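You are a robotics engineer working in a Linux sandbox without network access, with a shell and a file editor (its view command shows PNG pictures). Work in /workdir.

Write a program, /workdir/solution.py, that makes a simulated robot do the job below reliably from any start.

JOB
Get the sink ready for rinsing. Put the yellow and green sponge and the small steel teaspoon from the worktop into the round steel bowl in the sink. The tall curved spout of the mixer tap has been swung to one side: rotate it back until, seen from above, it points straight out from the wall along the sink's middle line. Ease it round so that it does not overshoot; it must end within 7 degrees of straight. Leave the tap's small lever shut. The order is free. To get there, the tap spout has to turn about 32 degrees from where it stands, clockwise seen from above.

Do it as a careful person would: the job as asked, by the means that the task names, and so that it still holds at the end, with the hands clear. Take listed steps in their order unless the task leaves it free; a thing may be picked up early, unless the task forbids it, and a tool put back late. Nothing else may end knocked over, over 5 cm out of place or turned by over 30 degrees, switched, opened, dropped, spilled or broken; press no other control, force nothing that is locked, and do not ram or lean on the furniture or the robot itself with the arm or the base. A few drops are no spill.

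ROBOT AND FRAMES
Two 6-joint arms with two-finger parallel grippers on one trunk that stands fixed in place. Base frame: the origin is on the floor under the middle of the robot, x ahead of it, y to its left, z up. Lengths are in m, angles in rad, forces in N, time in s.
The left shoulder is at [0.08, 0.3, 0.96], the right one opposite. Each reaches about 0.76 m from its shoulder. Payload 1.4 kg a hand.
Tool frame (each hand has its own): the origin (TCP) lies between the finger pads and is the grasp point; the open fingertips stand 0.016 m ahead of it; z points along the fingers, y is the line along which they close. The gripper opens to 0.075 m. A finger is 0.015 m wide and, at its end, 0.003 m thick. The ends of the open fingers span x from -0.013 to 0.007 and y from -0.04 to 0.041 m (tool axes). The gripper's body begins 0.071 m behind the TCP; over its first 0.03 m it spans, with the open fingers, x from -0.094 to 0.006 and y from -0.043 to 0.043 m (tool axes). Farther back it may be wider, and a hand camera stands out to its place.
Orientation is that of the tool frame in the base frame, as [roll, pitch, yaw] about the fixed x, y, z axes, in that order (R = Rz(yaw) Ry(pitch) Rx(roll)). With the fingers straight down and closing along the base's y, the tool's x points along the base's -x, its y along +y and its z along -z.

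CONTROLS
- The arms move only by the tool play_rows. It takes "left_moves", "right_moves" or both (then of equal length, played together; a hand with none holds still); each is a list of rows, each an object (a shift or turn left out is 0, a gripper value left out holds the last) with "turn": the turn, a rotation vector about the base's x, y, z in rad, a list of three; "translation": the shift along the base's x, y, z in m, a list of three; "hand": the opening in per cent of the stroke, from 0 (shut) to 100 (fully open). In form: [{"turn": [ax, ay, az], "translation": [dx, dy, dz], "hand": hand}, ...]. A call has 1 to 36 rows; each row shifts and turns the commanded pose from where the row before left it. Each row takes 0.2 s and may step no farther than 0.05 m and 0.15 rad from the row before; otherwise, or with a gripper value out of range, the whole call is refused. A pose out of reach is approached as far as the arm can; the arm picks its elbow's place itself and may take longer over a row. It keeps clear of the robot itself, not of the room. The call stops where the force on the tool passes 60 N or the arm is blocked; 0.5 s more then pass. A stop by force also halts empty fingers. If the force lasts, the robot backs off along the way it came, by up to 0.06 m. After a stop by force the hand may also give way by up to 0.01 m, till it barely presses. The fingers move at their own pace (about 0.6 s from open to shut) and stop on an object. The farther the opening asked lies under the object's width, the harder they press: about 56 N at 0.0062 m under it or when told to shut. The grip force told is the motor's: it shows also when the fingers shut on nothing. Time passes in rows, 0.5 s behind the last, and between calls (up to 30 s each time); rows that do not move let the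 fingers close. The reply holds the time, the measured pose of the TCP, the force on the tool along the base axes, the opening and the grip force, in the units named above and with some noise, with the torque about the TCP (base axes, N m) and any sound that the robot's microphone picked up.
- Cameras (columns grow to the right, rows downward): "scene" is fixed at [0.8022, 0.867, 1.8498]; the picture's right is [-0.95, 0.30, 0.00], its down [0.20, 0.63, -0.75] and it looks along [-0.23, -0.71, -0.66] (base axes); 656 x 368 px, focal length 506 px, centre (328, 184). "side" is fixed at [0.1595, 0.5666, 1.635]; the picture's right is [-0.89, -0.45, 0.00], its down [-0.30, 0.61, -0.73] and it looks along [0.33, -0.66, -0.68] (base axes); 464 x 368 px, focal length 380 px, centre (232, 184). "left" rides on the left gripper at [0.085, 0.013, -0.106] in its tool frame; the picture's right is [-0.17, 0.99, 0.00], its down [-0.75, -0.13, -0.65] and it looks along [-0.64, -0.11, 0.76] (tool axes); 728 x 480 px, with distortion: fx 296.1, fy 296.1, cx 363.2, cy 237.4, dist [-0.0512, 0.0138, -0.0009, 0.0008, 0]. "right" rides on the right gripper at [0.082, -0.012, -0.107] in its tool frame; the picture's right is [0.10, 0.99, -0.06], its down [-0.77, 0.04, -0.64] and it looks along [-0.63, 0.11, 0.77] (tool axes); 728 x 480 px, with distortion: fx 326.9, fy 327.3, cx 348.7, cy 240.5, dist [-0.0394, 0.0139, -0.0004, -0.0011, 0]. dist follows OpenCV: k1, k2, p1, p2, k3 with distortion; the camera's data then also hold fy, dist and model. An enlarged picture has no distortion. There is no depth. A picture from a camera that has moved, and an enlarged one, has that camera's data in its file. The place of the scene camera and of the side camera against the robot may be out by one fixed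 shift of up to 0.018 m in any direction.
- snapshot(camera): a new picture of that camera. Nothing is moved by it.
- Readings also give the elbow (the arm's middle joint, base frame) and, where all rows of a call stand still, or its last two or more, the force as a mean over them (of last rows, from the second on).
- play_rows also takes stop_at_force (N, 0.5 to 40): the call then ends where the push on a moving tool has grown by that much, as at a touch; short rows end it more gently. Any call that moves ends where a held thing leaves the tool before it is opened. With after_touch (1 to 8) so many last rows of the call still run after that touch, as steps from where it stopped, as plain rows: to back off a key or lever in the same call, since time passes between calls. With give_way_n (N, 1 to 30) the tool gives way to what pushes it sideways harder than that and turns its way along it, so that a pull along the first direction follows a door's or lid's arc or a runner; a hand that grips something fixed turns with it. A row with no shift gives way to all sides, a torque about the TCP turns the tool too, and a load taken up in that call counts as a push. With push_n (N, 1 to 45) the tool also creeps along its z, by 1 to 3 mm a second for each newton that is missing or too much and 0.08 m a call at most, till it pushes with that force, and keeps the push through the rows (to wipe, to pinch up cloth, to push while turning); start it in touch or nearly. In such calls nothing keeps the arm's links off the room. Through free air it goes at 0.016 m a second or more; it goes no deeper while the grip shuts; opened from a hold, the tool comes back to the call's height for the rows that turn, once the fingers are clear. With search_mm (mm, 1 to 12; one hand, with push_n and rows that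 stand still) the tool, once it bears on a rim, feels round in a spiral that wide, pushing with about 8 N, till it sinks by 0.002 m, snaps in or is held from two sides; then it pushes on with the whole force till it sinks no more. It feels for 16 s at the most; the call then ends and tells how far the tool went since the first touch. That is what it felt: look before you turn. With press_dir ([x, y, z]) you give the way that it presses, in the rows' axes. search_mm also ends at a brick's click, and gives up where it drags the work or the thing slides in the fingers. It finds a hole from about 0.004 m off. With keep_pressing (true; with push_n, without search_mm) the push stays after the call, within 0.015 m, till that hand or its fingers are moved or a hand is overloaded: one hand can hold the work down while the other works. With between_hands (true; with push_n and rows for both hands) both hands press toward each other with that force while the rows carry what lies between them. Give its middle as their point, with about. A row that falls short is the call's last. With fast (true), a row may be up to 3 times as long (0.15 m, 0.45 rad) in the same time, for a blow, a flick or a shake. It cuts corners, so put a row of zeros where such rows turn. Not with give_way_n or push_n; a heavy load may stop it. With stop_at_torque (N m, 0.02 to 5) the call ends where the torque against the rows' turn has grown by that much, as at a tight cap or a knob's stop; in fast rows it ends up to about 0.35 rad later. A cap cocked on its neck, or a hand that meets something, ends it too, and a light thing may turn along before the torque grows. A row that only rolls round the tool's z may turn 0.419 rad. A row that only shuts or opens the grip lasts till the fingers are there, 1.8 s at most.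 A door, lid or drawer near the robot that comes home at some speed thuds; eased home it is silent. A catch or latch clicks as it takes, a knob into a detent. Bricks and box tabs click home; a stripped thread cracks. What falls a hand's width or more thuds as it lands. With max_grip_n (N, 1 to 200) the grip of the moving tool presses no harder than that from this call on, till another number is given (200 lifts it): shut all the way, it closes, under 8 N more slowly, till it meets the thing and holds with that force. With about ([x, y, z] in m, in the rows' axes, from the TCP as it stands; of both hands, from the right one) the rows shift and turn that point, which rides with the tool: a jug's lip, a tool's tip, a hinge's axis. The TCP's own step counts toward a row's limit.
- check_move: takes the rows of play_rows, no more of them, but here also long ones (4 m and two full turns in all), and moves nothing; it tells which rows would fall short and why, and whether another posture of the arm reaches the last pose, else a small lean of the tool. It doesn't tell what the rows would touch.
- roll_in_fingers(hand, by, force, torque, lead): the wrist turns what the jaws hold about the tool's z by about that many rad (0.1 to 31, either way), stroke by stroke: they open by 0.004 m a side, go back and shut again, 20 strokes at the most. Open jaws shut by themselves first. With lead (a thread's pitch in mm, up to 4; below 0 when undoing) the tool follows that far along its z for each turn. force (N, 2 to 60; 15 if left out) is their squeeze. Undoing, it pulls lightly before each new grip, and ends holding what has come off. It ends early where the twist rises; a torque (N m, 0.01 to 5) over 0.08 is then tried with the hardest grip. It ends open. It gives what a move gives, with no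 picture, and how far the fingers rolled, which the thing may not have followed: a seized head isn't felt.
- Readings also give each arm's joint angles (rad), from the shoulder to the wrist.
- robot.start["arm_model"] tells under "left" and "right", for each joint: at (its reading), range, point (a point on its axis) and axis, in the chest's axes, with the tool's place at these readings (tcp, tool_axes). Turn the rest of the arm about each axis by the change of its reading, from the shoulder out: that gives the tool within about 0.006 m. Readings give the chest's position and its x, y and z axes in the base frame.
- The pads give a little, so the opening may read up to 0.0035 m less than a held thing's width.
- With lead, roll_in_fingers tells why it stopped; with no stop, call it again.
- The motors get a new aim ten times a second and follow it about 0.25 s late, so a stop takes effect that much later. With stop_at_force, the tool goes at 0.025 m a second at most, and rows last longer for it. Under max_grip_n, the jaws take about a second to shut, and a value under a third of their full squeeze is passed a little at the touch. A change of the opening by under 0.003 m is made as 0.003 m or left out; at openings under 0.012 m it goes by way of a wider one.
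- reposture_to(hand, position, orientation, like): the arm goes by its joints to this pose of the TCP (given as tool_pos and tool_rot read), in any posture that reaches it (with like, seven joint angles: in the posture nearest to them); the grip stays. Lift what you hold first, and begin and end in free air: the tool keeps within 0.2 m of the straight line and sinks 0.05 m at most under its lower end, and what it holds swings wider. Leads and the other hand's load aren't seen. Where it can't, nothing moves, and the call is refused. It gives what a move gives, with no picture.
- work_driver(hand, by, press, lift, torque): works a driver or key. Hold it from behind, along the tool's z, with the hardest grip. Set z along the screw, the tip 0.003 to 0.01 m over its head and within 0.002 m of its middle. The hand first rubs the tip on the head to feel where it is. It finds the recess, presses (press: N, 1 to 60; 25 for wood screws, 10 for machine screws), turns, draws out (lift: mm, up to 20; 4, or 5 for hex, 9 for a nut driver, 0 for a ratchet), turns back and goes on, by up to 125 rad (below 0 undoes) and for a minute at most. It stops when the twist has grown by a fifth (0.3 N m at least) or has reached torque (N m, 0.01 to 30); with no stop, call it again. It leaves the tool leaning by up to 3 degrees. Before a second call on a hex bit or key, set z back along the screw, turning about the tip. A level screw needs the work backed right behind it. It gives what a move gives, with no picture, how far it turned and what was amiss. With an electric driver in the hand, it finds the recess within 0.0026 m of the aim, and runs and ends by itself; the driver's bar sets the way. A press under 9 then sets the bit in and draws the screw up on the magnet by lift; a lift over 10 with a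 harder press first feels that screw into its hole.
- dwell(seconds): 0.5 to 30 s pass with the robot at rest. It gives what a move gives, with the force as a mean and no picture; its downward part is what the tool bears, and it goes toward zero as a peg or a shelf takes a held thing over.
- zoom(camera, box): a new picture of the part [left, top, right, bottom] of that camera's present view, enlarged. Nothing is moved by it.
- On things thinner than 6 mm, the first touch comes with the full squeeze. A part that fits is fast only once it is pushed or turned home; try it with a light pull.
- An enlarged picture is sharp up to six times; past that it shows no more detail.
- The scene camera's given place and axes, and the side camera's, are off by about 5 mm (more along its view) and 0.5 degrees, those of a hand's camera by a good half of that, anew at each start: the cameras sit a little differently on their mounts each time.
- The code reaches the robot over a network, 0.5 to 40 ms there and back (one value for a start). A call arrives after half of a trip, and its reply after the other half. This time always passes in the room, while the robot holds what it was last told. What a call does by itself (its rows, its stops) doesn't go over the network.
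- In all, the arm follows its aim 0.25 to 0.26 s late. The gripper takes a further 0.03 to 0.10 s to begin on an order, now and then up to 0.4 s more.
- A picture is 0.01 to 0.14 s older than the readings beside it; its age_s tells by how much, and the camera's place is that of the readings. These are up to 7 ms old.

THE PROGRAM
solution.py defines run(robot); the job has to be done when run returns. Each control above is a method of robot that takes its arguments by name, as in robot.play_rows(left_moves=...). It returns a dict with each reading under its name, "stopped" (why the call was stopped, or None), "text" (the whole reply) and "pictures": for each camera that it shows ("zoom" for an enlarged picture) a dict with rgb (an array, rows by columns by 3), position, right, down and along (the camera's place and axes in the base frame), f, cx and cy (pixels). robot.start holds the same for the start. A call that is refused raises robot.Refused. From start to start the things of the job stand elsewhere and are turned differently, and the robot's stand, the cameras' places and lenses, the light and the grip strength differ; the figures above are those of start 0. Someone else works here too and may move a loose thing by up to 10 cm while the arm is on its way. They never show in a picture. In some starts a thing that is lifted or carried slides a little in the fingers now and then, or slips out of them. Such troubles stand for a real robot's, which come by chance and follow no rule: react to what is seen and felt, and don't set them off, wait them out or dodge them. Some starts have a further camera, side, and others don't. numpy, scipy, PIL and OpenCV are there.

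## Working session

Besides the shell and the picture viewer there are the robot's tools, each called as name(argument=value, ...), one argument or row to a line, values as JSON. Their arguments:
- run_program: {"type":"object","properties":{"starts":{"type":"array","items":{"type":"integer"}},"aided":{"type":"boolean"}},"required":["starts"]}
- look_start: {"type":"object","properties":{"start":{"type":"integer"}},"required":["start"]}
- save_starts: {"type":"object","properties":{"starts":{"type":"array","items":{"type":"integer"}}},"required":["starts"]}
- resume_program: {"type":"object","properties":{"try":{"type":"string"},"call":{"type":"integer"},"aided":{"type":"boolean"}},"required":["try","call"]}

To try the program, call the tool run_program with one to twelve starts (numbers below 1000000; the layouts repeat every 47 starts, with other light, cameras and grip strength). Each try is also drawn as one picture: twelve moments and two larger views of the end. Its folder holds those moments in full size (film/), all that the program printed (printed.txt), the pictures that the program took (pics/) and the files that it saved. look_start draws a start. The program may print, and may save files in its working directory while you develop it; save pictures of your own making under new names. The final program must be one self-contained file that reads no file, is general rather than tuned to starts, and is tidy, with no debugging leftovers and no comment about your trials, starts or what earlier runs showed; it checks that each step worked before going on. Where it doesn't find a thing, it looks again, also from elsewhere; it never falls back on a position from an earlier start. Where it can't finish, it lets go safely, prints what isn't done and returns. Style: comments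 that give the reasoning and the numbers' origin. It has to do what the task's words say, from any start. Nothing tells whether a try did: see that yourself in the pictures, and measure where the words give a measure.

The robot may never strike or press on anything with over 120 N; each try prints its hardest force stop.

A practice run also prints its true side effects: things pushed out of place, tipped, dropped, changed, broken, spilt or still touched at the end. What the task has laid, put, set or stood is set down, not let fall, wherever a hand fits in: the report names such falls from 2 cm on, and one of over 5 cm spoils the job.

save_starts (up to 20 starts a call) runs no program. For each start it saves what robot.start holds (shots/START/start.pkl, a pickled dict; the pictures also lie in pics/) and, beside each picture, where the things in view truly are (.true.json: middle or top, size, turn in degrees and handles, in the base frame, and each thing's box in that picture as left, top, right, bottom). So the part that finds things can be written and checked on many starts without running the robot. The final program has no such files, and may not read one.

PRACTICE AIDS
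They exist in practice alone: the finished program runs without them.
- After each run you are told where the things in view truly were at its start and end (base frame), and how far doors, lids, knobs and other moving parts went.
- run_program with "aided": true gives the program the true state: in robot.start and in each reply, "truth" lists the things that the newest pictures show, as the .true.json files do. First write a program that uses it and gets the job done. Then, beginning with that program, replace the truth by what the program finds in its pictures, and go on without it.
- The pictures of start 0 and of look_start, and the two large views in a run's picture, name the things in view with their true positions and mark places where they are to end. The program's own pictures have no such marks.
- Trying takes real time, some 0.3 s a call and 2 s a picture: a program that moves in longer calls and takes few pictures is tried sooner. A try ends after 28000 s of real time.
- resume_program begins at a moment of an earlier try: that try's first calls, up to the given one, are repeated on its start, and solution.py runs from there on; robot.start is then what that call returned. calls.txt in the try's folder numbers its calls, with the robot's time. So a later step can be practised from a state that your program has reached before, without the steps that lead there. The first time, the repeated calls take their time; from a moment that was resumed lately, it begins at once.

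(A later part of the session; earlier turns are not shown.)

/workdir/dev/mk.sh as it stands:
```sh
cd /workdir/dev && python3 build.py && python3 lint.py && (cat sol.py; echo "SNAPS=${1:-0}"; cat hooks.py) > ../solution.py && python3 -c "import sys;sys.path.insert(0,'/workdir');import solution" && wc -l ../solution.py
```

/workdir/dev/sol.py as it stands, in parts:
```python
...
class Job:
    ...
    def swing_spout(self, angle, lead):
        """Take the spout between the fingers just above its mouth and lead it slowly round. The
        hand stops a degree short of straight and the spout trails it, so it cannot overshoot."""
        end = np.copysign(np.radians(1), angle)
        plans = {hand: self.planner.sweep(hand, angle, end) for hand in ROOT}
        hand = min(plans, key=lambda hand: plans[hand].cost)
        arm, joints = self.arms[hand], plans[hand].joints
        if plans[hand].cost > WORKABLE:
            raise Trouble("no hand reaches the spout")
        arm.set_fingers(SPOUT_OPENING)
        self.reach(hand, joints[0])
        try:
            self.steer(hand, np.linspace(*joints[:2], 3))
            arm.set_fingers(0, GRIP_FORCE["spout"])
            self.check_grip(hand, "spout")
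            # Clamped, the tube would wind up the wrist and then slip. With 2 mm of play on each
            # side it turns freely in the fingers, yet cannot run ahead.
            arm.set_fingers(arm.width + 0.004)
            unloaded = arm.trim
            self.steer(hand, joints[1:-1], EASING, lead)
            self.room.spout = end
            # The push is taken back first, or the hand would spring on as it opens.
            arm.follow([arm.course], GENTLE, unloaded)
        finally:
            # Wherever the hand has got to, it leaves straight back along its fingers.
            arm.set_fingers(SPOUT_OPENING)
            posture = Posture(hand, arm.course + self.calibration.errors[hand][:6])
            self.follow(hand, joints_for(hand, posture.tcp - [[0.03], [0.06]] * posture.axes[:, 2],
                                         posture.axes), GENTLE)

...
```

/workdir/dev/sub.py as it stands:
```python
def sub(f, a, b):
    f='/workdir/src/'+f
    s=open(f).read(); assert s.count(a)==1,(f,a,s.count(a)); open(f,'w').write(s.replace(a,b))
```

```bash
cd /workdir/dev && python - <<'E'
from sub import sub
sub('h_job.py','''hand stops a degree short of straight and the spout trails it, so it cannot overshoot."""''','''hand stops a degree short of straight and the spout trails it, against overshooting."""''')
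E
cd .. && bash dev/mk.sh && cat dev/hooks.py && sed -n 420,760p dev/sol.py
```

```text
undefined set() set() unused set() long []
2047 ../solution.py


# ======================= DEV HOOKS (not part of the final program) =======================
import pickle as _pk, time as _tm, traceback as _tb, functools as _ft
np.set_printoptions(precision=1, suppress=True, linewidth=200)
_S = dict(job=None, truth={}, views=[], clock=0, t0=_tm.time())
def _p(*a):
    with open('trace.txt', 'a') as f: print('%4.0f' % _S['clock'], *a, file=f)
class _Rob:
    def __init__(s, r): s.r = r; s.start = r.start; s.Refused = r.Refused; s.note(r.start)
    def note(s, x):
        for t in x.get('truth') or []: _S['truth'][t['name']] = t
        _S['clock'] = x.get('clock', _S['clock']); return x
    def __getattr__(s, n): return lambda **k: s.note(getattr(s.r, n)(**k))
def _T():
    if 'T' not in _S:
        try:
            T = _S['truth']; sp = T['tap spout']; pv = np.array(sp['pivot']); v = np.array(sp['handles'][0]) - pv
            _S['T'] = Sink(pv[0], pv[1], T['teaspoon']['foot_top_z'][0], np.arctan2(-v[1], -v[0]) - np.radians(sp['now']), (sp['centre'][2] - T['steel mixing bowl']['foot_top_z'][0]) / 0.4357)
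        except KeyError: return None
    return _S['T']
def _keep(tag, v):
    d = dict(v.__dict__); d['rgb'] = cv2.imencode('.jpg', v.rgb, [1, 97, cv2.IMWRITE_JPEG_SAMPLING_FACTOR, cv2.IMWRITE_JPEG_SAMPLING_FACTOR_444])[1]
    _S['views'].append((tag, _S['clock'], d, copy.deepcopy(_S['truth'])))
def _wrap(owner, name, after):
    f = owner[name] if isinstance(owner, dict) else getattr(owner, name)
    def g(*a, **k):
        r = f(*a, **k)
        try: after(r, *a, **k)
        except Exception: _tb.print_exc()
        return r
    owner.__setitem__(name, g) if isinstance(owner, dict) else setattr(owner, name, g)
def _found(name):
    def after(r, top, *a, **k):
        t = _S['truth'].get(name); e = ''
        if r and t and _T(): e = 'err %s' % ((r.position - _T().from_base(np.array(t['centre'])))[:2] * 1e3)
        _p('find', name, r and (r.position[:2] * 1e3, round(float(np.degrees(turn_of(r.axes)[2])))), e, sorted(_S.pop('like', []))[::-1][:3])
    return after
for _n in list(FINDERS): _wrap(FINDERS, _n, _found(_n))
_wrap(globals(), 'best_on_grids', lambda r, f, *a: len(r[0]) == 3 and _S.setdefault('like', []).append(round(float(r[1]), 2)))
_wrap(globals(), 'fit_camera', lambda r, v: (_p('fit', '%.2f' % r[1]), _keep('ref', r[0])))
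_wrap(globals(), 'find_bowl', lambda r, v, *d: _p('bowl', r is not None and r * 1e3, *d))
_wrap(globals(), 'spout_support', lambda r, v, a, d: _S.setdefault('sp', []).append('%.1f/%.2f' % (np.degrees(a[r.argmax()]), r.max())))
_wrap(globals(), 'find_spout', lambda r, v: _p('spout', r is not None and '%.1f' % np.degrees(r), *_S.pop('sp'), 'true', _S['truth'].get('tap spout', {}).get('now')))
_wrap(globals(), 'pose_on_speckle', lambda r, ref, v, d: _p('speckle', 'FAIL' if r is None else '%s %s sd %.1f' % ((r[0].position - v.position) * 1e3, np.degrees(turn_of(r[0].axes @ v.axes.T)), np.sqrt(np.trace(r[1][:3, :3])) * 1e3)))
_wrap(Calibration, 'add', lambda r, c, h, *a: _p('  cal', h, c.knows(h), (c.sink.numbers - _T().numbers) * 1e3 if _T() else '', np.degrees(c.errors[h][:6])))
_wrap(Job, 'enlarged', lambda r, j, cam, *a: j.reference and _keep(cam + '+', r))
_wrap(Job, 'hand_view', lambda r, j, h: _keep(h, r))
_wrap(Job, 'choose', lambda r, j, th, *a: _p('choose', th.name, r[0], 'relay' if 'down' in r[1] else 'drag' if 'drawn' in r[1] else 'direct', '%.1f' % r[1].cost, 'along %.0f pitch %.0f lean %.0f' % (r[1].numbers[0] * 1e3, *np.degrees(r[1].numbers[1:3]))))
_wrap(Planner, 'release', lambda r, *a: _p('release %.1f fall %.0f' % (r.cost, r.settling * 1e3), r.numbers[:2] * 1e3, np.degrees(r.numbers[2:5])))
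_wrap(Planner, 'sweep', lambda r, p, h, *a: _p('sweep', h, '%.1f' % r.cost, np.degrees(r.numbers[:3]), r.numbers[3:] * 1e3))
_wrap(Planner, 'path', lambda r, p, h, *a: len(r) > 2 and _p('   detour', h, '%.1f vs %.1f' % (length(np.diff(r, axis=0)).sum(), length(r[-1] - r[0]))))
def _st(a):
    return 'miss %s %.1f F %s w %.1f' % ((a.pose[0] - Posture(a.hand, a.course).tcp) * 1e3, np.degrees(length(turn_of(a.pose[1] @ Posture(a.hand, a.course).axes.T))), np.array(a.reply[a.hand + '_force']), a.width * 1e3)
_wrap(Arm, 'follow', lambda r, a, w, sp, *k: sp < FREE and _p('   steer' if k else '   follow', a.hand, a.trim[:3] * 1e3 if k else sp, _st(a)))
_wrap(BowlPicture, 'sponge', lambda r, b, e: _p('bed', r is not None and r * 1e3, [int(np.sum(x & ~y)) for x, y in zip(b.colours, e.colours)]))
_wrap(BowlPicture, 'shows_more_than', lambda r, b, e: _p('more', r))
def _rides(r, a, b, tcp):
    n = int(b.pixels(tcp)[1])
    f, s = (np.array([opened(m[:n], 9) for m in sponge_colours(t - np.median(t, (0, 1)))]) for t in (tint(a.rgb), tint(b.rgb)))
    _p('insight', r, f.sum(), s.sum(), '%.2f' % ((f & s).sum() / max(f.sum(), 1))); _keep('laden', a); _keep('emptied', b)
_wrap(globals(), 'sponge_rides_along', _rides)
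def _fingers(r, a, o, f=200):
    _p('   fingers', a.hand, '%.0f' % (o * 1e3), f, _st(a), a.reply[a.hand + '_grasp_force'])
_wrap(Arm, 'set_fingers', _fingers)
def _snap(tag):
    def after(r, j, h, *a):
        _keep(tag, j.snapshot(h).posed(*j.camera_pose(h)))
    return after
if SNAPS: _wrap(Job, 'check_grip', _snap('grip'))
_wrap(Arm, 'send', lambda r, a, rows, **k: (a.reply['stopped'] or 'reach' in a.reply['text'] or 'sound' in a.reply['text'] or 'heard' in a.reply['text']) and _p('!!', [l for l in a.reply['text'].split('\n') if not l.startswith(('left_', 'right_', 'chest', 'clock'))]))
_wrap(Job, '__init__', lambda r, j, rob: _S.update(job=j))
def _slip(r, a, rows, **k):
    if a.reply['stopped']: _p('STOP at', _S['job'].calibration and _S['job'].calibration.sink.from_base(a.pose[0]) * 1e3)
_wrap(Arm, 'send', _slip)
Trouble.__init__ = lambda s, *a: (Exception.__init__(s, *a), _p('TROUBLE', *a))[0]
_run = run
def run(robot):
    try: _run(_Rob(robot))
    except Exception: print(_tb.format_exc()[-600:]); _p(_tb.format_exc())
    j = _S['job']
    _pk.dump(dict(views=_S['views'], T=_T() and _T().numbers, sightings=j.calibration and j.calibration.sightings, sink=j.calibration and j.calibration.sink.numbers, errors=j.calibration and j.calibration.errors, given=j.calibration and (j.calibration.given.position, j.calibration.given.axes)), open('log.pkl', 'wb'))
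    import resource; _p('real %.0fs' % (_tm.time() - _S['t0']), resource.getrusage(0).ru_maxrss // 1000, 'MB')
        def misses(guess):
            # A tilt of 0.5 degrees, the camera's stated error, weighs as a miss of 0.4 mm.
            gaps = ((posed(guess).pixels(points) - found) * across).sum(-1)
            return np.r_[gaps[seen], 0.045 * guess[3:5]]

        fit = least_squares(misses, change, loss="cauchy", f_scale=reach / 4, gtol=None)
        change, view = fit.x, posed(fit.x)
    return view, np.sum(np.abs(fit.fun) < 0.001) / max(seen.sum(), 60)


def edge_field(view, near, smoothing):
    """Edge directions, blurred over some metres at a point. 4 % contrast counts half."""
    sigma = max(float(smoothing * view.pixels_per_metre(near)), 0.7)
    slope = gradient(blurred(brightness(view.rgb), sigma))
    return slope / np.sqrt((slope ** 2).sum(-1, keepdims=True) + (0.016 / sigma) ** 2)


def edge_along(field, pixels, along):
    """+1 where an edge of the picture runs along the given way, -1 where it crosses it."""
    slope = lookup(field, pixels)
    return (slope ** 2).sum(-1) - 2 * (slope * along).sum(-1) ** 2


def find_bowl(view, doubt=0.0):
    """The middle of the bowl's foot, from the ring of its lip; None if there is none.

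    The camera's height may be off by doubt, which a near view of the ring can tell.
    """
    spokes = ring(120)
    around = np.cross(UP, spokes)
    (inner, _), (outer, lip) = BOWL_WALL[-2:]

    def scorer(smoothing):
        field = edge_field(view, xyz(BASIN[0], 0, 0), smoothing)

        def score(places):
            middles = places[:, None] + lip * UP
            return sum(edge_along(field, *traced(view, middles + radius * spokes, around)).mean(1)
                       for radius in (inner, outer)) / 2
        return score

    rough, fine = scorer(0.002), scorer(0.001)
    floor = combinations(np.arange(-0.33, -0.13, 0.003), np.arange(-0.14, 0.14, 0.003),
                         [BASIN_FLOOR])
    levels = [floor + z * UP for z in np.arange(-doubt, doubt + 0.001, 0.004)]
    starts = [level[in_batches(rough, level).argmax()] for level in levels]
    place, support = max((best_on_grids(fine, start, [0.0015, 0.0015, doubt / 8], 2)
                          for start in starts), key=lambda found: found[1])
    return place if support > 0.2 else None


def spout_line(angles):
    """Middle points and tangents of the spout for swing angles, anticlockwise from straight."""
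    radius, bow = SPOUT_REACH / 2, np.linspace(0, np.pi, 50)
    points = np.vstack([
        xyz(0, 0, np.arange(0.1, SPOUT_BEND, 0.006)),
        xyz(radius * (np.cos(bow) - 1), 0, SPOUT_BEND + radius * np.sin(bow)),
        xyz(-SPOUT_REACH, 0, np.linspace(SPOUT_BEND, SPOUT_MOUTH, 10)[1:])])
    swung = flipped(about("z", angles))
    return points @ swung, unit(np.gradient(points, axis=0)) @ swung


def spout_support(view, angles, doubt):
    """How much of the spout's outline a view shows at each angle, as a share of the whole.

    The outline may shift by doubt (m) in the picture, which takes up the camera's error.
    """
    near = xyz(-SPOUT_REACH / 2, 0, SPOUT_BEND)
    field, zoom = edge_field(view, near, 0.001), view.pixels_per_metre(near)
    line, tangents = spout_line(angles)
    across = SPOUT_RADIUS * unit(np.cross(tangents, line - view.position))
    # Seen end on, the tube covers itself; a piece of the picture may count only once.
    middles = view.pixels(line) / (zoom * SPOUT_RADIUS)
    shares = 0.04 / np.exp(-length(middles[:, None] - middles[:, :, None]) ** 2).sum(-1)
    # Chrome mirrors the room in streaks along the tube, so edges inside the outline speak
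    # for it too, and edges just outside against it.
    parts = [(line + side * lane * across, tangents, weight * shares) for side in (-1, 1)
             for lane, weight in ((0.3, 0.08), (0.7, 0.12), (1, 0.3), (1.4, -0.15))]
    # The mouth's edge is the only mark across the tube.
    facing = unit((view.position - line[:, -1:]) * [1, 1, 0])
    spokes = np.concatenate([facing @ about("z", turn) for turn in np.linspace(-1, 1, 7)], 1)
    parts.append((line[:, -1:] + SPOUT_RADIUS * spokes, np.cross(UP, spokes),
                  np.full(spokes.shape[:2], 0.01)))
    points, tangents, weights = (np.concatenate(part, 1) for part in zip(*parts))
    pixels, along = traced(view, points, tangents)
    shifts = combinations(*[np.linspace(-doubt, doubt, 2 * round(doubt / 0.0015) + 1)] * 2)
    # An edge that the picture does not show counts a little against an angle.
    return np.max([(weights * (edge_along(field, pixels + zoom * shift, along) - 0.1)).sum(-1)
                   for shift in shifts], 0)


def find_spout(views):
    """The spout's angle from pairs of a view and its doubt; None if it is not seen."""
    angles = np.radians(np.arange(-62, 62, 0.5))
    supports = np.array([spout_support(view, angles, doubt) for view, doubt in views])
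    best = supports.sum(0).argmax()
    return angles[best] if supports[:, best].max() > 0.12 else None


# ------------------------------------------------- the worktop, sponge and teaspoon

# Top views cover the worktop with 0.6 mm cells, about a quarter of a speck's size.
CELL, CORNER, TOP_SHAPE = 0.0006, np.array([FRONT_EDGE, SIDE_WALL]), (1020, 2300)
SPONGE_SIZE, SPOON_SIZE = np.array([0.0895, 0.06, 0.031]), np.array([0.137, 0.028, 0.014])
# The teaspoon, measured in top views, with x toward its bowl. Five places along the handle and
# the middle of the bowl's rim are given as x, half width, and height face up and face down.
SPOON = np.array([[-0.068, 0.003, 0.0025, 0.02], [-0.056, 0.0047, 0.002, 0.0195],
                  [-0.02, 0.0037, 0.0075, 0.0105], [0.01, 0.0025, 0.013, 0.002],
                  [0.023, 0.0022, 0.0125, 0.001], [0.046, 0.014, 0.0115, 0.001]])


def spoon_section(x, face_down):
    """The teaspoon's half width, and its height over the worktop, at places along it."""
    return [np.interp(x, SPOON[:, 0], SPOON[:, column]) for column in (1, 3 if face_down else 2)]


def top_cells(points):
    """Column and row of points in a top view."""
    return ((points[..., :2] - CORNER) / CELL)[..., ::-1]


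def top_points(rows, columns):
    return xyz(CORNER[0] + CELL * rows, CORNER[1] + CELL * columns, 0)


SPECKLED = outside_of(SINK_RIM, top_points(*np.indices(TOP_SHAPE, sparse=True))) > 0


def opened(mask, size):
    disc = cv2.getStructuringElement(cv2.MORPH_ELLIPSE, (size, size))
    return cv2.morphologyEx(mask.astype(np.uint8), cv2.MORPH_OPEN, disc) > 0


def tint(rgb):
    """Logarithms of red and of blue over green: the same in light and in shade."""
    levels = np.log(blurred(rgb, 1.5) + 4)
    return levels[..., ::2] - levels[..., 1:2]


class Top:
    """A view laid flat on the worktop, with the cells where it shows bare speckle."""

    def __init__(self, view):
        self.view = view
        rgb = view.from_above(CORNER, TOP_SHAPE, CELL)
        seen = SPECKLED & (cv2.erode(rgb.max(-1), np.ones((9, 9))) > 0)
        self.level = brightness(rgb)
        self.slope = gradient(blurred(self.level, 1.2))
        # Speckle changes in every direction, an edge in one only: take the weakest.
        xx, xy, yy = (blurred(self.slope[..., i] * self.slope[..., j], 5)
                      for i, j in ((0, 0), (0, 1), (1, 1)))
        grain = np.sqrt(np.maximum((xx + yy) / 2 - np.hypot((xx - yy) / 2, xy), 0))
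        rough = opened(seen & (grain > 0.006), 31)
        if not rough.any():
            rough = np.ones(TOP_SHAPE, bool)
        self.grain = max(float(np.median(grain[rough])), 0.006)
        tints = tint(rgb)
        self.cast = np.median(tints[rough], 0)
        tints -= self.cast
        self.grey = seen & (length(blurred(tints, 4)) < 0.3)
        # Print on labels is grainy too, but coloured, harsher, or under 2 cm across. So is the
        # camera's noise on black things, which are darker than the worktop in any shade.
        shade = blurred(self.level, 3) - np.median(self.level[rough])
        self.bare = opened(seen & (length(blurred(tints, 3)) < 0.2)
                           & (shade > -0.75) & (shade < 0.45)
                           & (grain > 0.42 * self.grain) & (grain < 2.8 * self.grain), 31)

    def pixels(self, points):
        return top_cells(self.view.cast(points, 0.0))

    def shows_bare(self, points):
        """Whether the sight lines through a 2-D array of points end on bare worktop."""
        return lookup(self.bare.view(np.uint8), self.pixels(points)) > 0


class Lying:
    """A thing on the worktop: the middle of its footprint, and axes with x along it."""

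    def __init__(self, name, place, yaw, size, certainty, face_down=False):
        self.name, self.size, self.certainty = name, np.array(size), certainty
        self.position, self.axes, self.face_down = xyz(*place, 0), about("z", yaw), face_down
        # The certainty is about 0.9 in a clear sight of the thing; look-alikes stay under 0.7.
        self.sure = certainty > 0.7

    def moved(self, position, axes):
        thing = copy.copy(self)
        thing.position, thing.axes = position, axes
        return thing

    def spot(self, along, height):
        return self.position + along[:, None] * self.axes[..., 0] + xyz(0, 0, height)

    def lies_as(self, other):
        """Whether a grip that was planned for the other suits this one too."""
        return (length(self.position - other.position) < 0.015 and self.size[2] == other.size[2]
                and self.axes[:, 0] @ other.axes[:, 0] > np.cos(0.15))


def sponge_colours(tints):
    """Masks of the scourer's green and the foam's yellow; orange has far more red."""
    red, blue = tints[..., 0], tints[..., 1]
    return ((red < -0.12) & (blue < -0.03),
            (blue < -0.3) & (red >= -0.12) & (red < -0.36 * blue) & (red < 0.3))


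def sponge_rides_along(earlier, later, tcp):
    """Whether two pictures of a retreating hand show the sponge at one place ahead of its TCP.
    One that is left behind shrinks and shifts, so that half of it or less still coincides."""
    ahead = int(later.pixels(tcp)[1])
    # Most of any picture is grey or black, so its median is the camera's colour cast.
    first, second = (np.array([opened(mask[:ahead], 9)
                               for mask in sponge_colours(tints - np.median(tints, (0, 1)))])
                     for tints in (tint(earlier.rgb), tint(later.rgb)))
    return np.sum(first & second) > 0.7 * first.sum()


def find_sponge(top, expected=None):
    """The sponge on whichever face it lies, or None.

    A block's outline, laid once at the height of its foot and once at that of its top,
    overlaps itself in just its footprint, from wherever it is seen.
    """
    cell, best, least = 0.001, None, 0.4
    corner = CORNER - [0.05, 0]
    shape = (np.array(TOP_SHAPE) * CELL / cell).astype(int)

    def colours(height):
        return sponge_colours(tint(top.view.from_above(corner, shape, cell, height)) - top.cast)

    def outline(green, yellow):
        # The colours bleed about a cell beyond the sponge.
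        return ndimage.binary_erosion(~opened(~(green | yellow), 5))

    green, yellow = colours(0.0)
    foot = outline(green, yellow)
    for size, rarity in ((SPONGE_SIZE, 0), (SPONGE_SIZE[[0, 2, 1]], 0.15)):
        upper_green, upper_yellow = colours(size[2])
        footprints = (foot & outline(upper_green, upper_yellow)).astype(np.uint8)
        for contour in cv2.findContours(footprints, cv2.RETR_EXTERNAL, cv2.CHAIN_APPROX_NONE)[0]:
            area = cv2.contourArea(contour) * cell ** 2 / (0.95 * size[0] * size[1])
            if not 0.5 < area < 1.5:
                continue
            corners = corner + cell * cv2.boxPoints(cv2.minAreaRect(contour))[:, ::-1]
            sides = np.array(sorted(np.diff(corners[:3], axis=0), key=length, reverse=True))
            inside = cv2.fillPoly(np.zeros(shape, np.uint8), [contour], 1) > 0
            # The soap bottle has the same green, but no yellow.
            plain = (yellow | upper_yellow)[inside].mean() < 0.03
            misfit = (np.abs(length(sides) / size[:2] - 1).sum() + abs(area - 1)
                      + rarity + 0.2 * plain)
            if misfit < least and outside_of(BASIN, corners.mean(0)) > 0:
                # Its two ends are alike: keep the one that counted as the front before.
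                ahead = -sides[0] if expected and sides[0] @ expected.axes[:2, 0] < 0 else sides[0]
                best = Lying("sponge", corners.mean(0), np.arctan2(*ahead[::-1]), size, 1 - misfit)
                least = misfit
    return best


def unevenness(along, across):
    """From 0 to 1, by a picture's slopes along and across a line. Streaks that run with the
    line, as reflections in a handle do, count little."""
    return np.minimum(np.abs(along) / np.sqrt(1 + (0.35 * across) ** 2), 1)


def smooth_bars(top, allowed):
    """Places and headings of the bars, as large as a spoon's handle, that are the smoothest
    along their length compared with the speckle on both sides of them."""
    def halved(image):
        return cv2.resize(image, None, fx=0.5, fy=0.5, interpolation=cv2.INTER_AREA)

    x, y = 2 * CELL * np.mgrid[-25:26, -25:26]
    slope_y, slope_x = cv2.split(top.slope / top.grain)
    best = headings = np.zeros(np.array(TOP_SHAPE) // 2, np.float32)
    for heading in np.radians(np.arange(0, 180, 4), dtype=np.float32):
        cos, sin = np.cos(heading), np.sin(heading)
        change = unevenness(slope_x * cos + slope_y * sin, slope_y * cos - slope_x * sin)
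        bar = (np.abs(x * cos + y * sin) < 0.028) * np.exp(-((y * cos - x * sin) / 0.0018) ** 2)
        inside, beside = (cv2.filter2D(halved(image), -1, bar / bar.sum())
                          for image in (change, change * top.bare))
        flank = np.rint(0.012 / (2 * CELL) * np.array([-sin, cos])).astype(int)
        contrast = np.min([np.roll(beside, side * flank, (0, 1)) for side in (-1, 1)], 0) - inside
        headings, best = np.where(contrast > best, heading, headings), np.maximum(best, contrast)
    best = best * allowed[::2, ::2]
    for _ in range(12):
        _, contrast, _, (column, row) = cv2.minMaxLoc(best)
        if contrast > 0.15:
            yield top_points(2 * row + 0.5, 2 * column + 0.5), float(headings[row, column])
        cv2.circle(best, (column, row), 25, 0, -1)


def spoon_likeness(top, poses, face_down):
    """How much a view looks like the spoon at each pose (x, y, yaw); about 0.9 for the spoon."""
    places, axes = xyz(*poses.T[:2], 0), about("z", poses[:, 2])

    def slopes(points, tangents):
        """The picture's slope along and across the tangents, in units of the speckle's."""
        pixels, along = traced(top, placed(places, axes, points), tangents @ flipped(axes))
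        slope = lookup(top.slope, pixels) / top.grain
        return dot(slope, along), dot(slope, along[..., ::-1] * [1, -1])

    def roughness(points, tangents):
        return unevenness(*slopes(points, tangents)).mean(-1)

    def edge(points, tangents):
        along, across = slopes(points, tangents)
        return ((across ** 2 - along ** 2) / (across ** 2 + along ** 2 + 1)).mean(-1)

    def levels(points):
        return lookup(top.level, top.pixels(placed(places, axes, points)))

    def lanes(y):
        return np.vstack([xyz(x, y, z), xyz(x, -y, z)])

    x = np.arange(-0.063, 0.019, 0.0015)
    half, z = spoon_section(x, face_down)
    lengthwise = np.tile(unit(np.gradient(xyz(x, 0, z), axis=0)), (2, 1))
    rim_width, rim_height = spoon_section(SPOON[-1, 0], face_down)
    middle = xyz(SPOON[-1, 0], 0, rim_height)
    radii = xyz(SPOON_SIZE[0] / 2 - middle[0], rim_width, 0)
    spokes = ring(60)
    hollow = levels(np.vstack([middle + share * radii * spokes[::2] for share in (0.3, 0.55, 0.8)]))
    surround = spokes * [0.088, 0.032, 0]
    worktop = np.median(levels(surround), -1)
    beyond_end = combinations(np.arange(-0.086, -0.07, 0.0015), [-0.002, 0, 0.002], [0])
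    shape = (roughness(lanes(half + 0.006), lengthwise) - roughness(lanes(0.4 * half), lengthwise)
             + 0.4 * edge(lanes(half), lengthwise)
             + 0.6 * edge(middle + radii * spokes, unit(radii * np.cross(UP, spokes)))
             - 0.4 * np.maximum(0.7 - roughness(beyond_end, lengthwise[:1]), 0))
    # The kettle's cord and the soap's nozzle have a like shape. But the spoon lies amid bare
    # worktop, is about as bright as that, and its hollow mirrors both lamps and shade.
    doubts = (0.6 * (1 - top.shows_bare(placed(places, axes, surround)).mean(-1))
              + 1.2 * np.maximum(np.median(levels(lanes(0.4 * half)), -1) - worktop - 0.25, 0)
              + 0.4 * np.maximum(np.abs(np.median(hollow, -1) - worktop) - 0.3, 0)
              + 1.5 * np.maximum(0.2 - hollow.std(-1), 0))
    return shape - doubts


def poses_around(place, aheads, asides, yaws):
    """Poses (x, y, yaw) near a place, shifted along and across their own heading."""
    ahead, aside, yaw = combinations(aheads, asides, yaws).T
    places = placed(place, about("z", yaw), xyz(ahead, aside, 0)[:, None])
    return np.column_stack([places[:, 0, :2], yaw])
```

run_program(
  starts=[104,106,108,110,112,114,117],
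  aided=true,
)

```text
start 104: the program ran to its end; ended at 387 s after 193 calls; force stops 0; side effects: none; picture: runs/031_start104/film.png
truly, at the start (base frame, m): sponge middle [0.455, 0.035, 0.95]; steel mixing bowl middle [0.622, 0.437, 0.823], turned -89.0 degrees; teaspoon middle [0.618, 0.104, 0.94], turned -94.0 degrees; tap spout middle [0.804, 0.442, 1.211], turned to 32.0 degrees (shut 0.0, open 60.0); dish brush middle [0.44, -0.218, 0.955], turned -78.0 degrees; top drawer middle [0.63, -0.19, 0.799], slid to 0.0 (shut 0.0, open 0.485); spray bottle middle [0.776, 0.054, 1.071], turned -105.0 degrees; washing-up liquid middle [0.858, 0.147, 1.008], turned -33.0 degrees; tap lever middle [0.873, 0.431, 1.006], turned to 0.0 degrees (shut 0.0, open 40.0); kettle switch middle [0.698, -0.266, 0.972], turned to 0.0 degrees (shut 0.0, open 14.0); kettle base cord middle [0.717, -0.413, 0.966]; second drawer middle [0.63, -0.19, 0.653], slid to 0.0 (shut 0.0, open 0.485)
truly, at the end (base frame, m): sponge middle [0.629, 0.437, 0.78]; steel mixing bowl middle [0.622, 0.437, 0.823], turned -89.0 degrees; teaspoon middle [0.648, 0.446, 0.802], turned 76.0 degrees; tap spout middle [0.788, 0.48, 1.211], turned to 1.7 degrees (shut 0.0, open 60.0); dish brush middle [0.44, -0.218, 0.955], turned -78.0 degrees
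truly, parts that move: tap spout turns from 0 (shut) to 60 (open) degrees: 32 at the start, 1.7 to 32.7 on the way, 1.7 at the end; top drawer slides from 0 (shut) to 485 (open) mm: 0 at the start, 0 to 0 on the way, 0 at the end; tap lever turns from 0 (shut) to 40 (open) degrees: 0 at the start, 0 to 0 on the way, 0 at the end; kettle switch turns from 0 (shut) to 14 (open) degrees: 0 at the start, 0 to 0 on the way, 0 at the end; second drawer slides from 0 (shut) to 485 (open) mm: 0 at the start, 0 to 0 on the way, 0 at the end; spray bottle trigger turns from 0 (shut) to 20 (open) degrees: -0 at the start, -0 to -0 on the way, -0 at the end; washing-up liquid pump slides from 0 (shut) to 13 (open) mm: -0 at the start, -0 to -0 on the way, -0 at the end; kettle lid turns from 0 (shut) to 82 (open) degrees: -0 at the start, -0 to -0 on the way, -0 at the end
Done: sponge and teaspoon lie in the bowl, and the spout stands 1.5 degrees off straight.

start 106: the program ran to its end; ended at 372 s after 194 calls; force stops 0; side effects: none; picture: runs/031_start106/film.png
truly, at the start (base frame, m): sponge middle [0.505, -0.177, 0.952]; steel mixing bowl middle [0.672, 0.336, 0.826], turned 144.0 degrees; teaspoon middle [0.528, -0.02, 0.943], turned -175.0 degrees; tap spout middle [0.825, 0.35, 1.214], turned to 32.0 degrees (shut 0.0, open 60.0); dish brush middle [0.579, -0.454, 0.955], turned -74.0 degrees; top drawer middle [0.655, -0.283, 0.801], slid to 0.0 (shut 0.0, open 0.485); tap lever middle [0.894, 0.339, 1.009], turned to 0.0 degrees (shut 0.0, open 40.0); second drawer middle [0.655, -0.283, 0.655], slid to 0.0 (shut 0.0, open 0.485); kettle switch middle [0.724, -0.359, 0.974], turned to 0.0 degrees (shut 0.0, open 14.0)
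truly, at the end (base frame, m): sponge middle [0.67, 0.337, 0.783]; steel mixing bowl middle [0.672, 0.336, 0.826], turned 144.0 degrees; teaspoon middle [0.661, 0.353, 0.804], turned 153.0 degrees; tap spout middle [0.808, 0.388, 1.214], turned to 2.0 degrees (shut 0.0, open 60.0); dish brush middle [0.579, -0.454, 0.955], turned -74.0 degrees
truly, parts that move: tap spout turns from 0 (shut) to 60 (open) degrees: 32 at the start, 2 to 32.7 on the way, 2 at the end; top drawer slides from 0 (shut) to 485 (open) mm: 0 at the start, 0 to 0 on the way, 0 at the end; tap lever turns from 0 (shut) to 40 (open) degrees: 0 at the start, 0 to 0 on the way, 0 at the end; second drawer slides from 0 (shut) to 485 (open) mm: 0 at the start, 0 to 0 on the way, 0 at the end; kettle switch turns from 0 (shut) to 14 (open) degrees: 0 at the start, 0 to 0 on the way, 0 at the end; spray bottle trigger turns from 0 (shut) to 20 (open) degrees: -0 at the start, -0 to -0 on the way, -0 at the end; kettle lid turns from 0 (shut) to 82 (open) degrees: -0 at the start, -0 to -0 on the way, -0 at the end; washing-up liquid pump slides from 0 (shut) to 13 (open) mm: -0 at the start, -0 to -0 on the way, -0 at the end
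Done: sponge and teaspoon lie in the bowl, and the spout stands 2.5 degrees off straight.

start 108: the program ran to its end; ended at 481 s after 243 calls; force stops 0; side effects: none; picture: runs/031_start108/film.png
truly, at the start (base frame, m): sponge middle [0.4, -0.173, 0.928]; steel mixing bowl middle [0.656, 0.112, 0.804], turned -130.0 degrees; teaspoon middle [0.596, -0.243, 0.918], turned 54.0 degrees; tap spout middle [0.79, 0.167, 1.184], turned to 32.0 degrees (shut 0.0, open 60.0); dish brush middle [0.423, -0.49, 0.931], turned -89.0 degrees; top drawer middle [0.614, -0.45, 0.78], slid to 0.0 (shut 0.0, open 0.475); plug middle [0.83, 0.406, 0.927], turned -87.0 degrees; tap lever middle [0.858, 0.155, 0.983], turned to 0.0 degrees (shut 0.0, open 40.0); second drawer middle [0.614, -0.45, 0.636], slid to 0.0 (shut 0.0, open 0.475); kettle switch middle [0.68, -0.526, 0.949], turned to 0.0 degrees (shut 0.0, open 14.0); dish rack middle [0.567, 0.726, 0.974], turned -2.0 degrees
truly, at the end (base frame, m): sponge middle [0.632, 0.11, 0.771]; steel mixing bowl middle [0.656, 0.112, 0.804], turned -130.0 degrees; teaspoon middle [0.64, 0.129, 0.787], turned -42.0 degrees; tap spout middle [0.775, 0.203, 1.184], turned to 2.6 degrees (shut 0.0, open 60.0); dish brush middle [0.423, -0.49, 0.931], turned -89.0 degrees
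truly, parts that move: tap spout turns from 0 (shut) to 60 (open) degrees: 32 at the start, 2.6 to 32.5 on the way, 2.6 at the end; top drawer slides from 0 (shut) to 475 (open) mm: 0 at the start, 0 to 0 on the way, 0 at the end; tap lever turns from 0 (shut) to 40 (open) degrees: 0 at the start, 0 to 0 on the way, 0 at the end; second drawer slides from 0 (shut) to 475 (open) mm: 0 at the start, 0 to 0 on the way, 0 at the end; kettle switch turns from 0 (shut) to 14 (open) degrees: 0 at the start, 0 to 0 on the way, 0 at the end; spray bottle trigger turns from 0 (shut) to 20 (open) degrees: -0 at the start, -0 to -0 on the way, -0 at the end; kettle lid turns from 0 (shut) to 82 (open) degrees: -0 at the start, -0 to -0 on the way, -0 at the end; washing-up liquid pump slides from 0 (shut) to 13 (open) mm: -0 at the start, -0 to -0 on the way, -0 at the end
Done: sponge and teaspoon lie in the bowl, and the spout stands 3.0 degrees off straight.

start 110: the program ran to its end; ended at 635 s after 291 calls; force stops 0; side effects: none; picture: runs/031_start110/film.png
truly, at the start (base frame, m): sponge middle [0.417, -0.275, 0.901]; steel mixing bowl middle [0.681, 0.085, 0.78], turned 170.0 degrees; teaspoon middle [0.474, -0.392, 0.892], turned -143.0 degrees; tap spout middle [0.857, 0.021, 1.152], turned to 32.0 degrees (shut 0.0, open 60.0); dish brush middle [0.441, -0.575, 0.904], turned -143.0 degrees; top drawer middle [0.563, -0.535, 0.757], slid to 0.0 (shut 0.0, open 0.465); kettle base plug middle [0.547, -0.821, 1.052], turned 174.0 degrees; spray bottle middle [0.668, -0.353, 1.017], turned -115.0 degrees
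truly, at the end (base frame, m): sponge middle [0.682, 0.093, 0.739]; steel mixing bowl middle [0.677, 0.089, 0.78], turned 170.0 degrees; teaspoon middle [0.689, 0.117, 0.758], turned 130.0 degrees; tap spout middle [0.849, 0.059, 1.152], turned to 2.7 degrees (shut 0.0, open 60.0); dish brush middle [0.441, -0.575, 0.904], turned -143.0 degrees; spray bottle middle [0.668, -0.353, 1.017], turned -115.0 degrees
truly, parts that move: tap spout turns from 0 (shut) to 60 (open) degrees: 32 at the start, 2.7 to 32.1 on the way, 2.7 at the end; top drawer slides from 0 (shut) to 465 (open) mm: 0 at the start, 0 to 0 on the way, 0 at the end; spray bottle trigger turns from 0 (shut) to 20 (open) degrees: -0 at the start, -0 to -0 on the way, -0 at the end; kettle switch turns from 0 (shut) to 14 (open) degrees: 0 at the start, 0 to 0 on the way, 0 at the end; kettle lid turns from 0 (shut) to 82 (open) degrees: -0 at the start, -0 to -0 on the way, -0 at the end; washing-up liquid pump slides from 0 (shut) to 13 (open) mm: -0 at the start, -0 to -0 on the way, -0 at the end; second drawer slides from 0 (shut) to 465 (open) mm: 0 at the start, 0 to 0 on the way, 0 at the end; tap lever turns from 0 (shut) to 40 (open) degrees: 0 at the start, 0 to 0 on the way, 0 at the end
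Setback: something holds the left hand back.
Done: sponge and teaspoon lie in the bowl, and the spout stands 2.0 degrees off straight.

start 112: the program ran to its end; ended at 372 s after 194 calls; force stops 0; side effects: none; picture: runs/031_start112/film.png
truly, at the start (base frame, m): sponge middle [0.424, -0.13, 0.919]; steel mixing bowl middle [0.693, 0.243, 0.796], turned 78.0 degrees; teaspoon middle [0.572, -0.1, 0.91], turned 97.0 degrees; tap spout middle [0.823, 0.168, 1.175], turned to 32.0 degrees (shut 0.0, open 60.0); dish brush middle [0.366, -0.404, 0.924], turned -114.0 degrees; kettle switch middle [0.581, -0.49, 0.941], turned to 0.0 degrees (shut 0.0, open 14.0); kettle base plug middle [0.518, -0.696, 1.073], turned 175.0 degrees; kettle base cord middle [0.57, -0.635, 0.935]; top drawer middle [0.531, -0.403, 0.772], slid to 0.0 (shut 0.0, open 0.475); kettle middle [0.68, -0.475, 1.017], turned -95.0 degrees
truly, at the end (base frame, m): sponge middle [0.692, 0.244, 0.753]; steel mixing bowl middle [0.691, 0.243, 0.796], turned 78.0 degrees; teaspoon middle [0.681, 0.258, 0.773], turned 149.0 degrees; tap spout middle [0.815, 0.207, 1.175], turned to 2.5 degrees (shut 0.0, open 60.0); dish brush middle [0.366, -0.404, 0.924], turned -114.0 degrees; top drawer middle [0.531, -0.403, 0.772], slid to 0.0 (shut 0.0, open 0.475); kettle switch middle [0.581, -0.49, 0.941], turned to 0.0 degrees (shut 0.0, open 14.0)
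truly, parts that move: tap spout turns from 0 (shut) to 60 (open) degrees: 32 at the start, 2.5 to 33.3 on the way, 2.5 at the end; kettle switch turns from 0 (shut) to 14 (open) degrees: 0 at the start, 0 to 0 on the way, 0 at the end; top drawer slides from 0 (shut) to 475 (open) mm: 0 at the start, 0 to 0 on the way, 0 at the end; spray bottle trigger turns from 0 (shut) to 20 (open) degrees: -0 at the start, -0 to -0 on the way, -0 at the end; washing-up liquid pump slides from 0 (shut) to 13 (open) mm: -0 at the start, -0 to -0 on the way, -0 at the end; kettle lid turns from 0 (shut) to 82 (open) degrees: -0 at the start, -0 to -0 on the way, -0 at the end; second drawer slides from 0 (shut) to 475 (open) mm: 0 at the start, 0 to 0 on the way, 0 at the end; tap lever turns from 0 (shut) to 40 (open) degrees: 0 at the start, 0 to 0 on the way, 0 at the end
Done: sponge and teaspoon lie in the bowl, and the spout stands 3.0 degrees off straight.

start 114: the program ran to its end; ended at 521 s after 252 calls; force stops 0; side effects: none; picture: runs/031_start114/film.png
truly, at the start (base frame, m): sponge middle [0.381, -0.259, 0.927]; steel mixing bowl middle [0.649, 0.109, 0.803], turned -135.0 degrees; teaspoon middle [0.518, -0.277, 0.918], turned 158.0 degrees; tap spout middle [0.835, 0.046, 1.183], turned to 32.0 degrees (shut 0.0, open 60.0); dish brush middle [0.37, -0.498, 0.931], turned -109.0 degrees; kettle switch middle [0.58, -0.608, 0.949], turned to 0.0 degrees (shut 0.0, open 14.0); top drawer middle [0.532, -0.52, 0.779], slid to 0.0 (shut 0.0, open 0.475); kettle base plug middle [0.513, -0.812, 1.081], turned 173.0 degrees; kettle base cord middle [0.567, -0.753, 0.943]
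truly, at the end (base frame, m): sponge middle [0.648, 0.111, 0.761]; steel mixing bowl middle [0.649, 0.109, 0.803], turned -135.0 degrees; teaspoon middle [0.642, 0.126, 0.781], turned 118.0 degrees; tap spout middle [0.828, 0.083, 1.183], turned to 4.1 degrees (shut 0.0, open 60.0); dish brush middle [0.37, -0.498, 0.931], turned -109.0 degrees
truly, parts that move: tap spout turns from 0 (shut) to 60 (open) degrees: 32 at the start, 4.1 to 32 on the way, 4.1 at the end; kettle switch turns from 0 (shut) to 14 (open) degrees: 0 at the start, 0 to 0 on the way, 0 at the end; top drawer slides from 0 (shut) to 475 (open) mm: 0 at the start, 0 to 0 on the way, 0 at the end; spray bottle trigger turns from 0 (shut) to 20 (open) degrees: -0 at the start, -0 to -0 on the way, -0 at the end; kettle lid turns from 0 (shut) to 82 (open) degrees: -0 at the start, -0 to -0 on the way, -0 at the end; washing-up liquid pump slides from 0 (shut) to 13 (open) mm: -0 at the start, -0 to -0 on the way, -0 at the end; second drawer slides from 0 (shut) to 475 (open) mm: 0 at the start, 0 to 0 on the way, 0 at the end; tap lever turns from 0 (shut) to 40 (open) degrees: 0 at the start, 0 to 0 on the way, 0 at the end
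Setback: something holds the left hand back.
Done: sponge and teaspoon lie in the bowl, and the spout stands 4.5 degrees off straight.

start 117: the program ran to its end; ended at 459 s after 232 calls; force stops 0; side effects: none; picture: runs/031_start117/film.png
truly, at the start (base frame, m): sponge middle [0.375, -0.232, 0.93]; steel mixing bowl middle [0.685, 0.187, 0.806], turned -11.0 degrees; teaspoon middle [0.483, -0.185, 0.92], turned 100.0 degrees; tap spout middle [0.825, 0.101, 1.186], turned to 32.0 degrees (shut 0.0, open 60.0); dish brush middle [0.431, -0.558, 0.932], turned -48.0 degrees; kettle switch middle [0.62, -0.57, 0.951], turned to 0.0 degrees (shut 0.0, open 14.0); top drawer middle [0.565, -0.486, 0.782], slid to 0.0 (shut 0.0, open 0.475)
truly, at the end (base frame, m): sponge middle [0.679, 0.196, 0.764]; steel mixing bowl middle [0.681, 0.195, 0.806], turned -12.0 degrees; teaspoon middle [0.676, 0.217, 0.784], turned 147.0 degrees; tap spout middle [0.814, 0.138, 1.186], turned to 3.5 degrees (shut 0.0, open 60.0); dish brush middle [0.431, -0.558, 0.932], turned -48.0 degrees
truly, parts that move: tap spout turns from 0 (shut) to 60 (open) degrees: 32 at the start, 3.5 to 32.7 on the way, 3.5 at the end; kettle switch turns from 0 (shut) to 14 (open) degrees: 0 at the start, 0 to 0 on the way, 0 at the end; top drawer slides from 0 (shut) to 475 (open) mm: 0 at the start, 0 to 0 on the way, 0 at the end; spray bottle trigger turns from 0 (shut) to 20 (open) degrees: -0 at the start, -0 to -0 on the way, -0 at the end; washing-up liquid pump slides from 0 (shut) to 13 (open) mm: -0 at the start, -0 to -0 on the way, -0 at the end; tap lever turns from 0 (shut) to 40 (open) degrees: 0 at the start, 0 to 0 on the way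, 0 at the end; kettle lid turns from 0 (shut) to 82 (open) degrees: -0 at the start, -0 to -0 on the way, -0 at the end; second drawer slides from 0 (shut) to 475 (open) mm: 0 at the start, 0 to 0 on the way, 0 at the end
Done: sponge and teaspoon lie in the bowl, and the spout stands 3.0 degrees off straight.
```

```bash
cd /workdir && for s in 110 114; do echo == $s; grep -n -B14 -A12 TROUBLE runs/031_start$s/trace.txt | cut -c1-170; done
```

```text
== 110
182- 495 sweep right 6.9 [-15.1  34.  111.2] [222. -10.]
183- 509    fingers left 62 200 miss [0.5 0.8 2. ] 0.7 F [ 0.9 -1.4  1.6] w 62.2 0.1
184- 519    steer left [0. 0. 0.] miss [-3.  3.  7.] 0.9 F [-7.   2.5 -1.3] w 62.2
185- 522    steer left [ 3. -3. -7.] miss [-0.2 -0.1 -0.2] 0.3 F [-7.3  4.1 -0.4] w 62.2
186- 525    steer left [ 3.1 -2.9 -6.9] miss [-0.3 -0.   1.1] 0.1 F [-8.7  4.9  0. ] w 62.2
187- 528    steer left [ 3.5 -2.8 -8. ] miss [ 0.2 -0.7  0.1] 0.1 F [-9.6  4.7 -0.3] w 62.2
188- 533    fingers left 0 8 miss [ 2.3  0.8 -3. ] 0.7 F [-3.9  2.6 -0.1] w 22.5 6.0
189- 534    fingers left 26 200 miss [ 2.4  1.5 -2.4] 0.8 F [ 2.8 -0.5  0.9] w 26.5 0.0
190- 538    steer left [ 3.5 -2.8 -8. ] miss [  4.8  -4.8 -22.5] 2.3 F [ 7.9 -4.4  0.3] w 26.5
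191- 542    steer left [-1.3  2.  14.6] miss [-0.2 -4.  -4.8] 1.0 F [ 8.8 -4.8 -0.7] w 26.5
192- 545    steer left [-1.1  5.9 19.4] miss [-1.5 -6.8 -1.9] 1.1 F [ 7.5 -6.  -1. ] w 26.7
193- 548    steer left [ 0.4 12.8 21.3] miss [-2.6 -6.5 -1.8] 1.3 F [ 6.1 -4.2  0.6] w 26.7
194- 550    steer left [ 3.  19.3 23.1] miss [ -2.4 -12.1  -2.1] 1.8 F [ 1.2 -3.7 -1.8] w 26.7
195- 552    steer left [ 5.4 31.4 25.2] miss [ -3.1 -12.6  -2.2] 2.0 F [ 0.3 -5.1 -2.3] w 26.9
196: 552 TROUBLE something holds the left hand back
197- 554    fingers left 62 200 miss [ 0.5 -1.  -0.5] 0.2 F [ 3.6 -5.8 -1.9] w 62.2 1.0
198- 560    follow left 0.04 miss [ 2.1  1.1 -9.7] 0.8 F [ 5.9 -2.7 -0.8] w 61.7
199- 566 spout 18.5 -5.0/0.24 -7.5/0.00 18.5/0.56 true 19.5
200- 566 sweep left 0.1 [-22.4  -8.  104.4] [222.    2.7]
201- 566 sweep right 6.9 [ 19.4  34.  111.1] [222. -10.]
202- 574    fingers left 62 200 miss [1.3 0.8 3.1] 0.8 F [ 1.2 -0.9  1.6] w 61.7 0.0
203- 584    steer left [0. 0. 0.] miss [-3.1  1.3  6.3] 0.8 F [-6.5  2.4 -0.3] w 61.7
204- 586    steer left [ 3.1 -1.3 -6.3] miss [-1.8 -1.2  0.7] 0.2 F [-7.4  3.5 -1.1] w 61.7
205- 589    steer left [ 4.9 -0.1 -6.9] miss [ 0.  -0.3 -0.8] 0.2 F [-8.3  4.1 -1.3] w 61.7
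206- 592    steer left [ 4.9  0.2 -6.2] miss [0.8 1.1 1.1] 0.2 F [-8.9  4.4 -1.3] w 61.7
207- 596    fingers left 0 8 miss [1.2 0.8 1.4] 0.2 F [ 1.6 -0.5  1.8] w 22.5 5.5
208- 598    fingers left 26 200 miss [1.1 0.8 1.4] 0.2 F [ 0.1 -0.9  0.7] w 26.5 0.0
== 114
142- 388 spout 30.5 30.5/0.11 53.0/0.08 33.0/0.64 true 32.0
143- 388 sweep left 0.3 [-34.4 -29.5 107.7] [222.    1.5]
144- 388 sweep right 59.9 [ 11.   35.7 112.7] [222. -10.]
145- 403    fingers left 62 200 miss [2.3 0.5 1.9] 0.5 F [1.3 0.6 1.3] w 61.7 0.0
146- 413    steer left [0. 0. 0.] miss [-1.2  0.6  5.4] 0.6 F [-6.4  5.5 -0.7] w 61.7
147- 415    steer left [ 1.2 -0.6 -5.4] miss [-1.8 -1.9  0.9] 0.2 F [-6.8  3.7 -1.1] w 61.7
148- 418    steer left [ 3.   1.3 -6.3] miss [0.  0.4 0.9] 0.4 F [-7.5  4.5 -1.3] w 61.7
149- 421    steer left [ 3.   0.9 -7.2] miss [0.  0.6 0.5] 0.1 F [-8.2  3.5 -1.5] w 61.7
150- 425    fingers left 0 8 miss [ 1.4 -0.2 -1.2] 0.5 F [-2.   0.3 -0.2] w 22.9 5.7
151- 426    fingers left 27 200 miss [ 1.4 -0.2 -1.2] 0.5 F [-1.1 -0.6 -0.2] w 27.0 0.1
152- 430    steer left [ 3.   0.9 -7.2] miss [  5.   -6.4 -20.7] 2.3 F [ 7.  -4.7  0.6] w 27.0
153- 434    steer left [-2.   7.4 13.5] miss [ -0.8  -9.5 -12.9] 2.4 F [ 8.1 -5.4 -1.1] w 27.0
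154- 437    steer left [-1.2 16.8 26.4] miss [ -1.1 -10.6 -12.4] 2.5 F [ 5.3 -5.1 -1.8] w 27.3
155- 440    steer left [-0.1 27.4 35. ] miss [ -1.8  -7.8 -11.8] 2.0 F [ 6. -6. -2.] w 27.3
156: 440 TROUBLE something holds the left hand back
157- 441    fingers left 62 200 miss [ 3.   7.5 -2.9] 0.5 F [ 6.2 -3.3 -2.3] w 62.3 1.2
158- 447    follow left 0.04 miss [ 5.8  1.4 -7.6] 1.0 F [ 6.1 -1.4  0.1] w 62.3
159- 454 spout 26.0 45.0/0.16 51.5/0.09 26.0/0.66 true 24.6
160- 454 sweep left 0.1 [-25.   10.6 104.8] [222.    2.9]
161- 454 sweep right 59.9 [-19.2  35.7 112.6] [222. -10.]
162- 462    fingers left 62 200 miss [ 3.2 -1.6  1.2] 0.8 F [0.5 0.1 0.2] w 62.3 0.0
163- 471    steer left [0. 0. 0.] miss [-1.4  0.   5.2] 0.5 F [-6.2  3.6 -1. ] w 62.3
164- 473    steer left [ 1.4 -0.  -5.2] miss [-0.7  0.1  1.3] 0.3 F [-6.7  3.4 -0.5] w 62.3
165- 476    steer left [ 2.1 -0.2 -6.5] miss [-0.2 -1.6 -0.1] 0.2 F [-7.   3.1 -0.2] w 62.3
166- 479    steer left [ 2.2  1.4 -6.3] miss [ 0.1  0.3 -1.2] 0.4 F [-1.2  0.5 -0.8] w 62.3
167- 483    fingers left 0 8 miss [ 2.1  3.7 -0.5] 0.4 F [-1.8  0.7  0.3] w 22.6 5.3
168- 484    fingers left 27 200 miss [ 2.1  3.7 -0.5] 0.4 F [-1.5  1.3  0.8] w 26.7 0.0
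```

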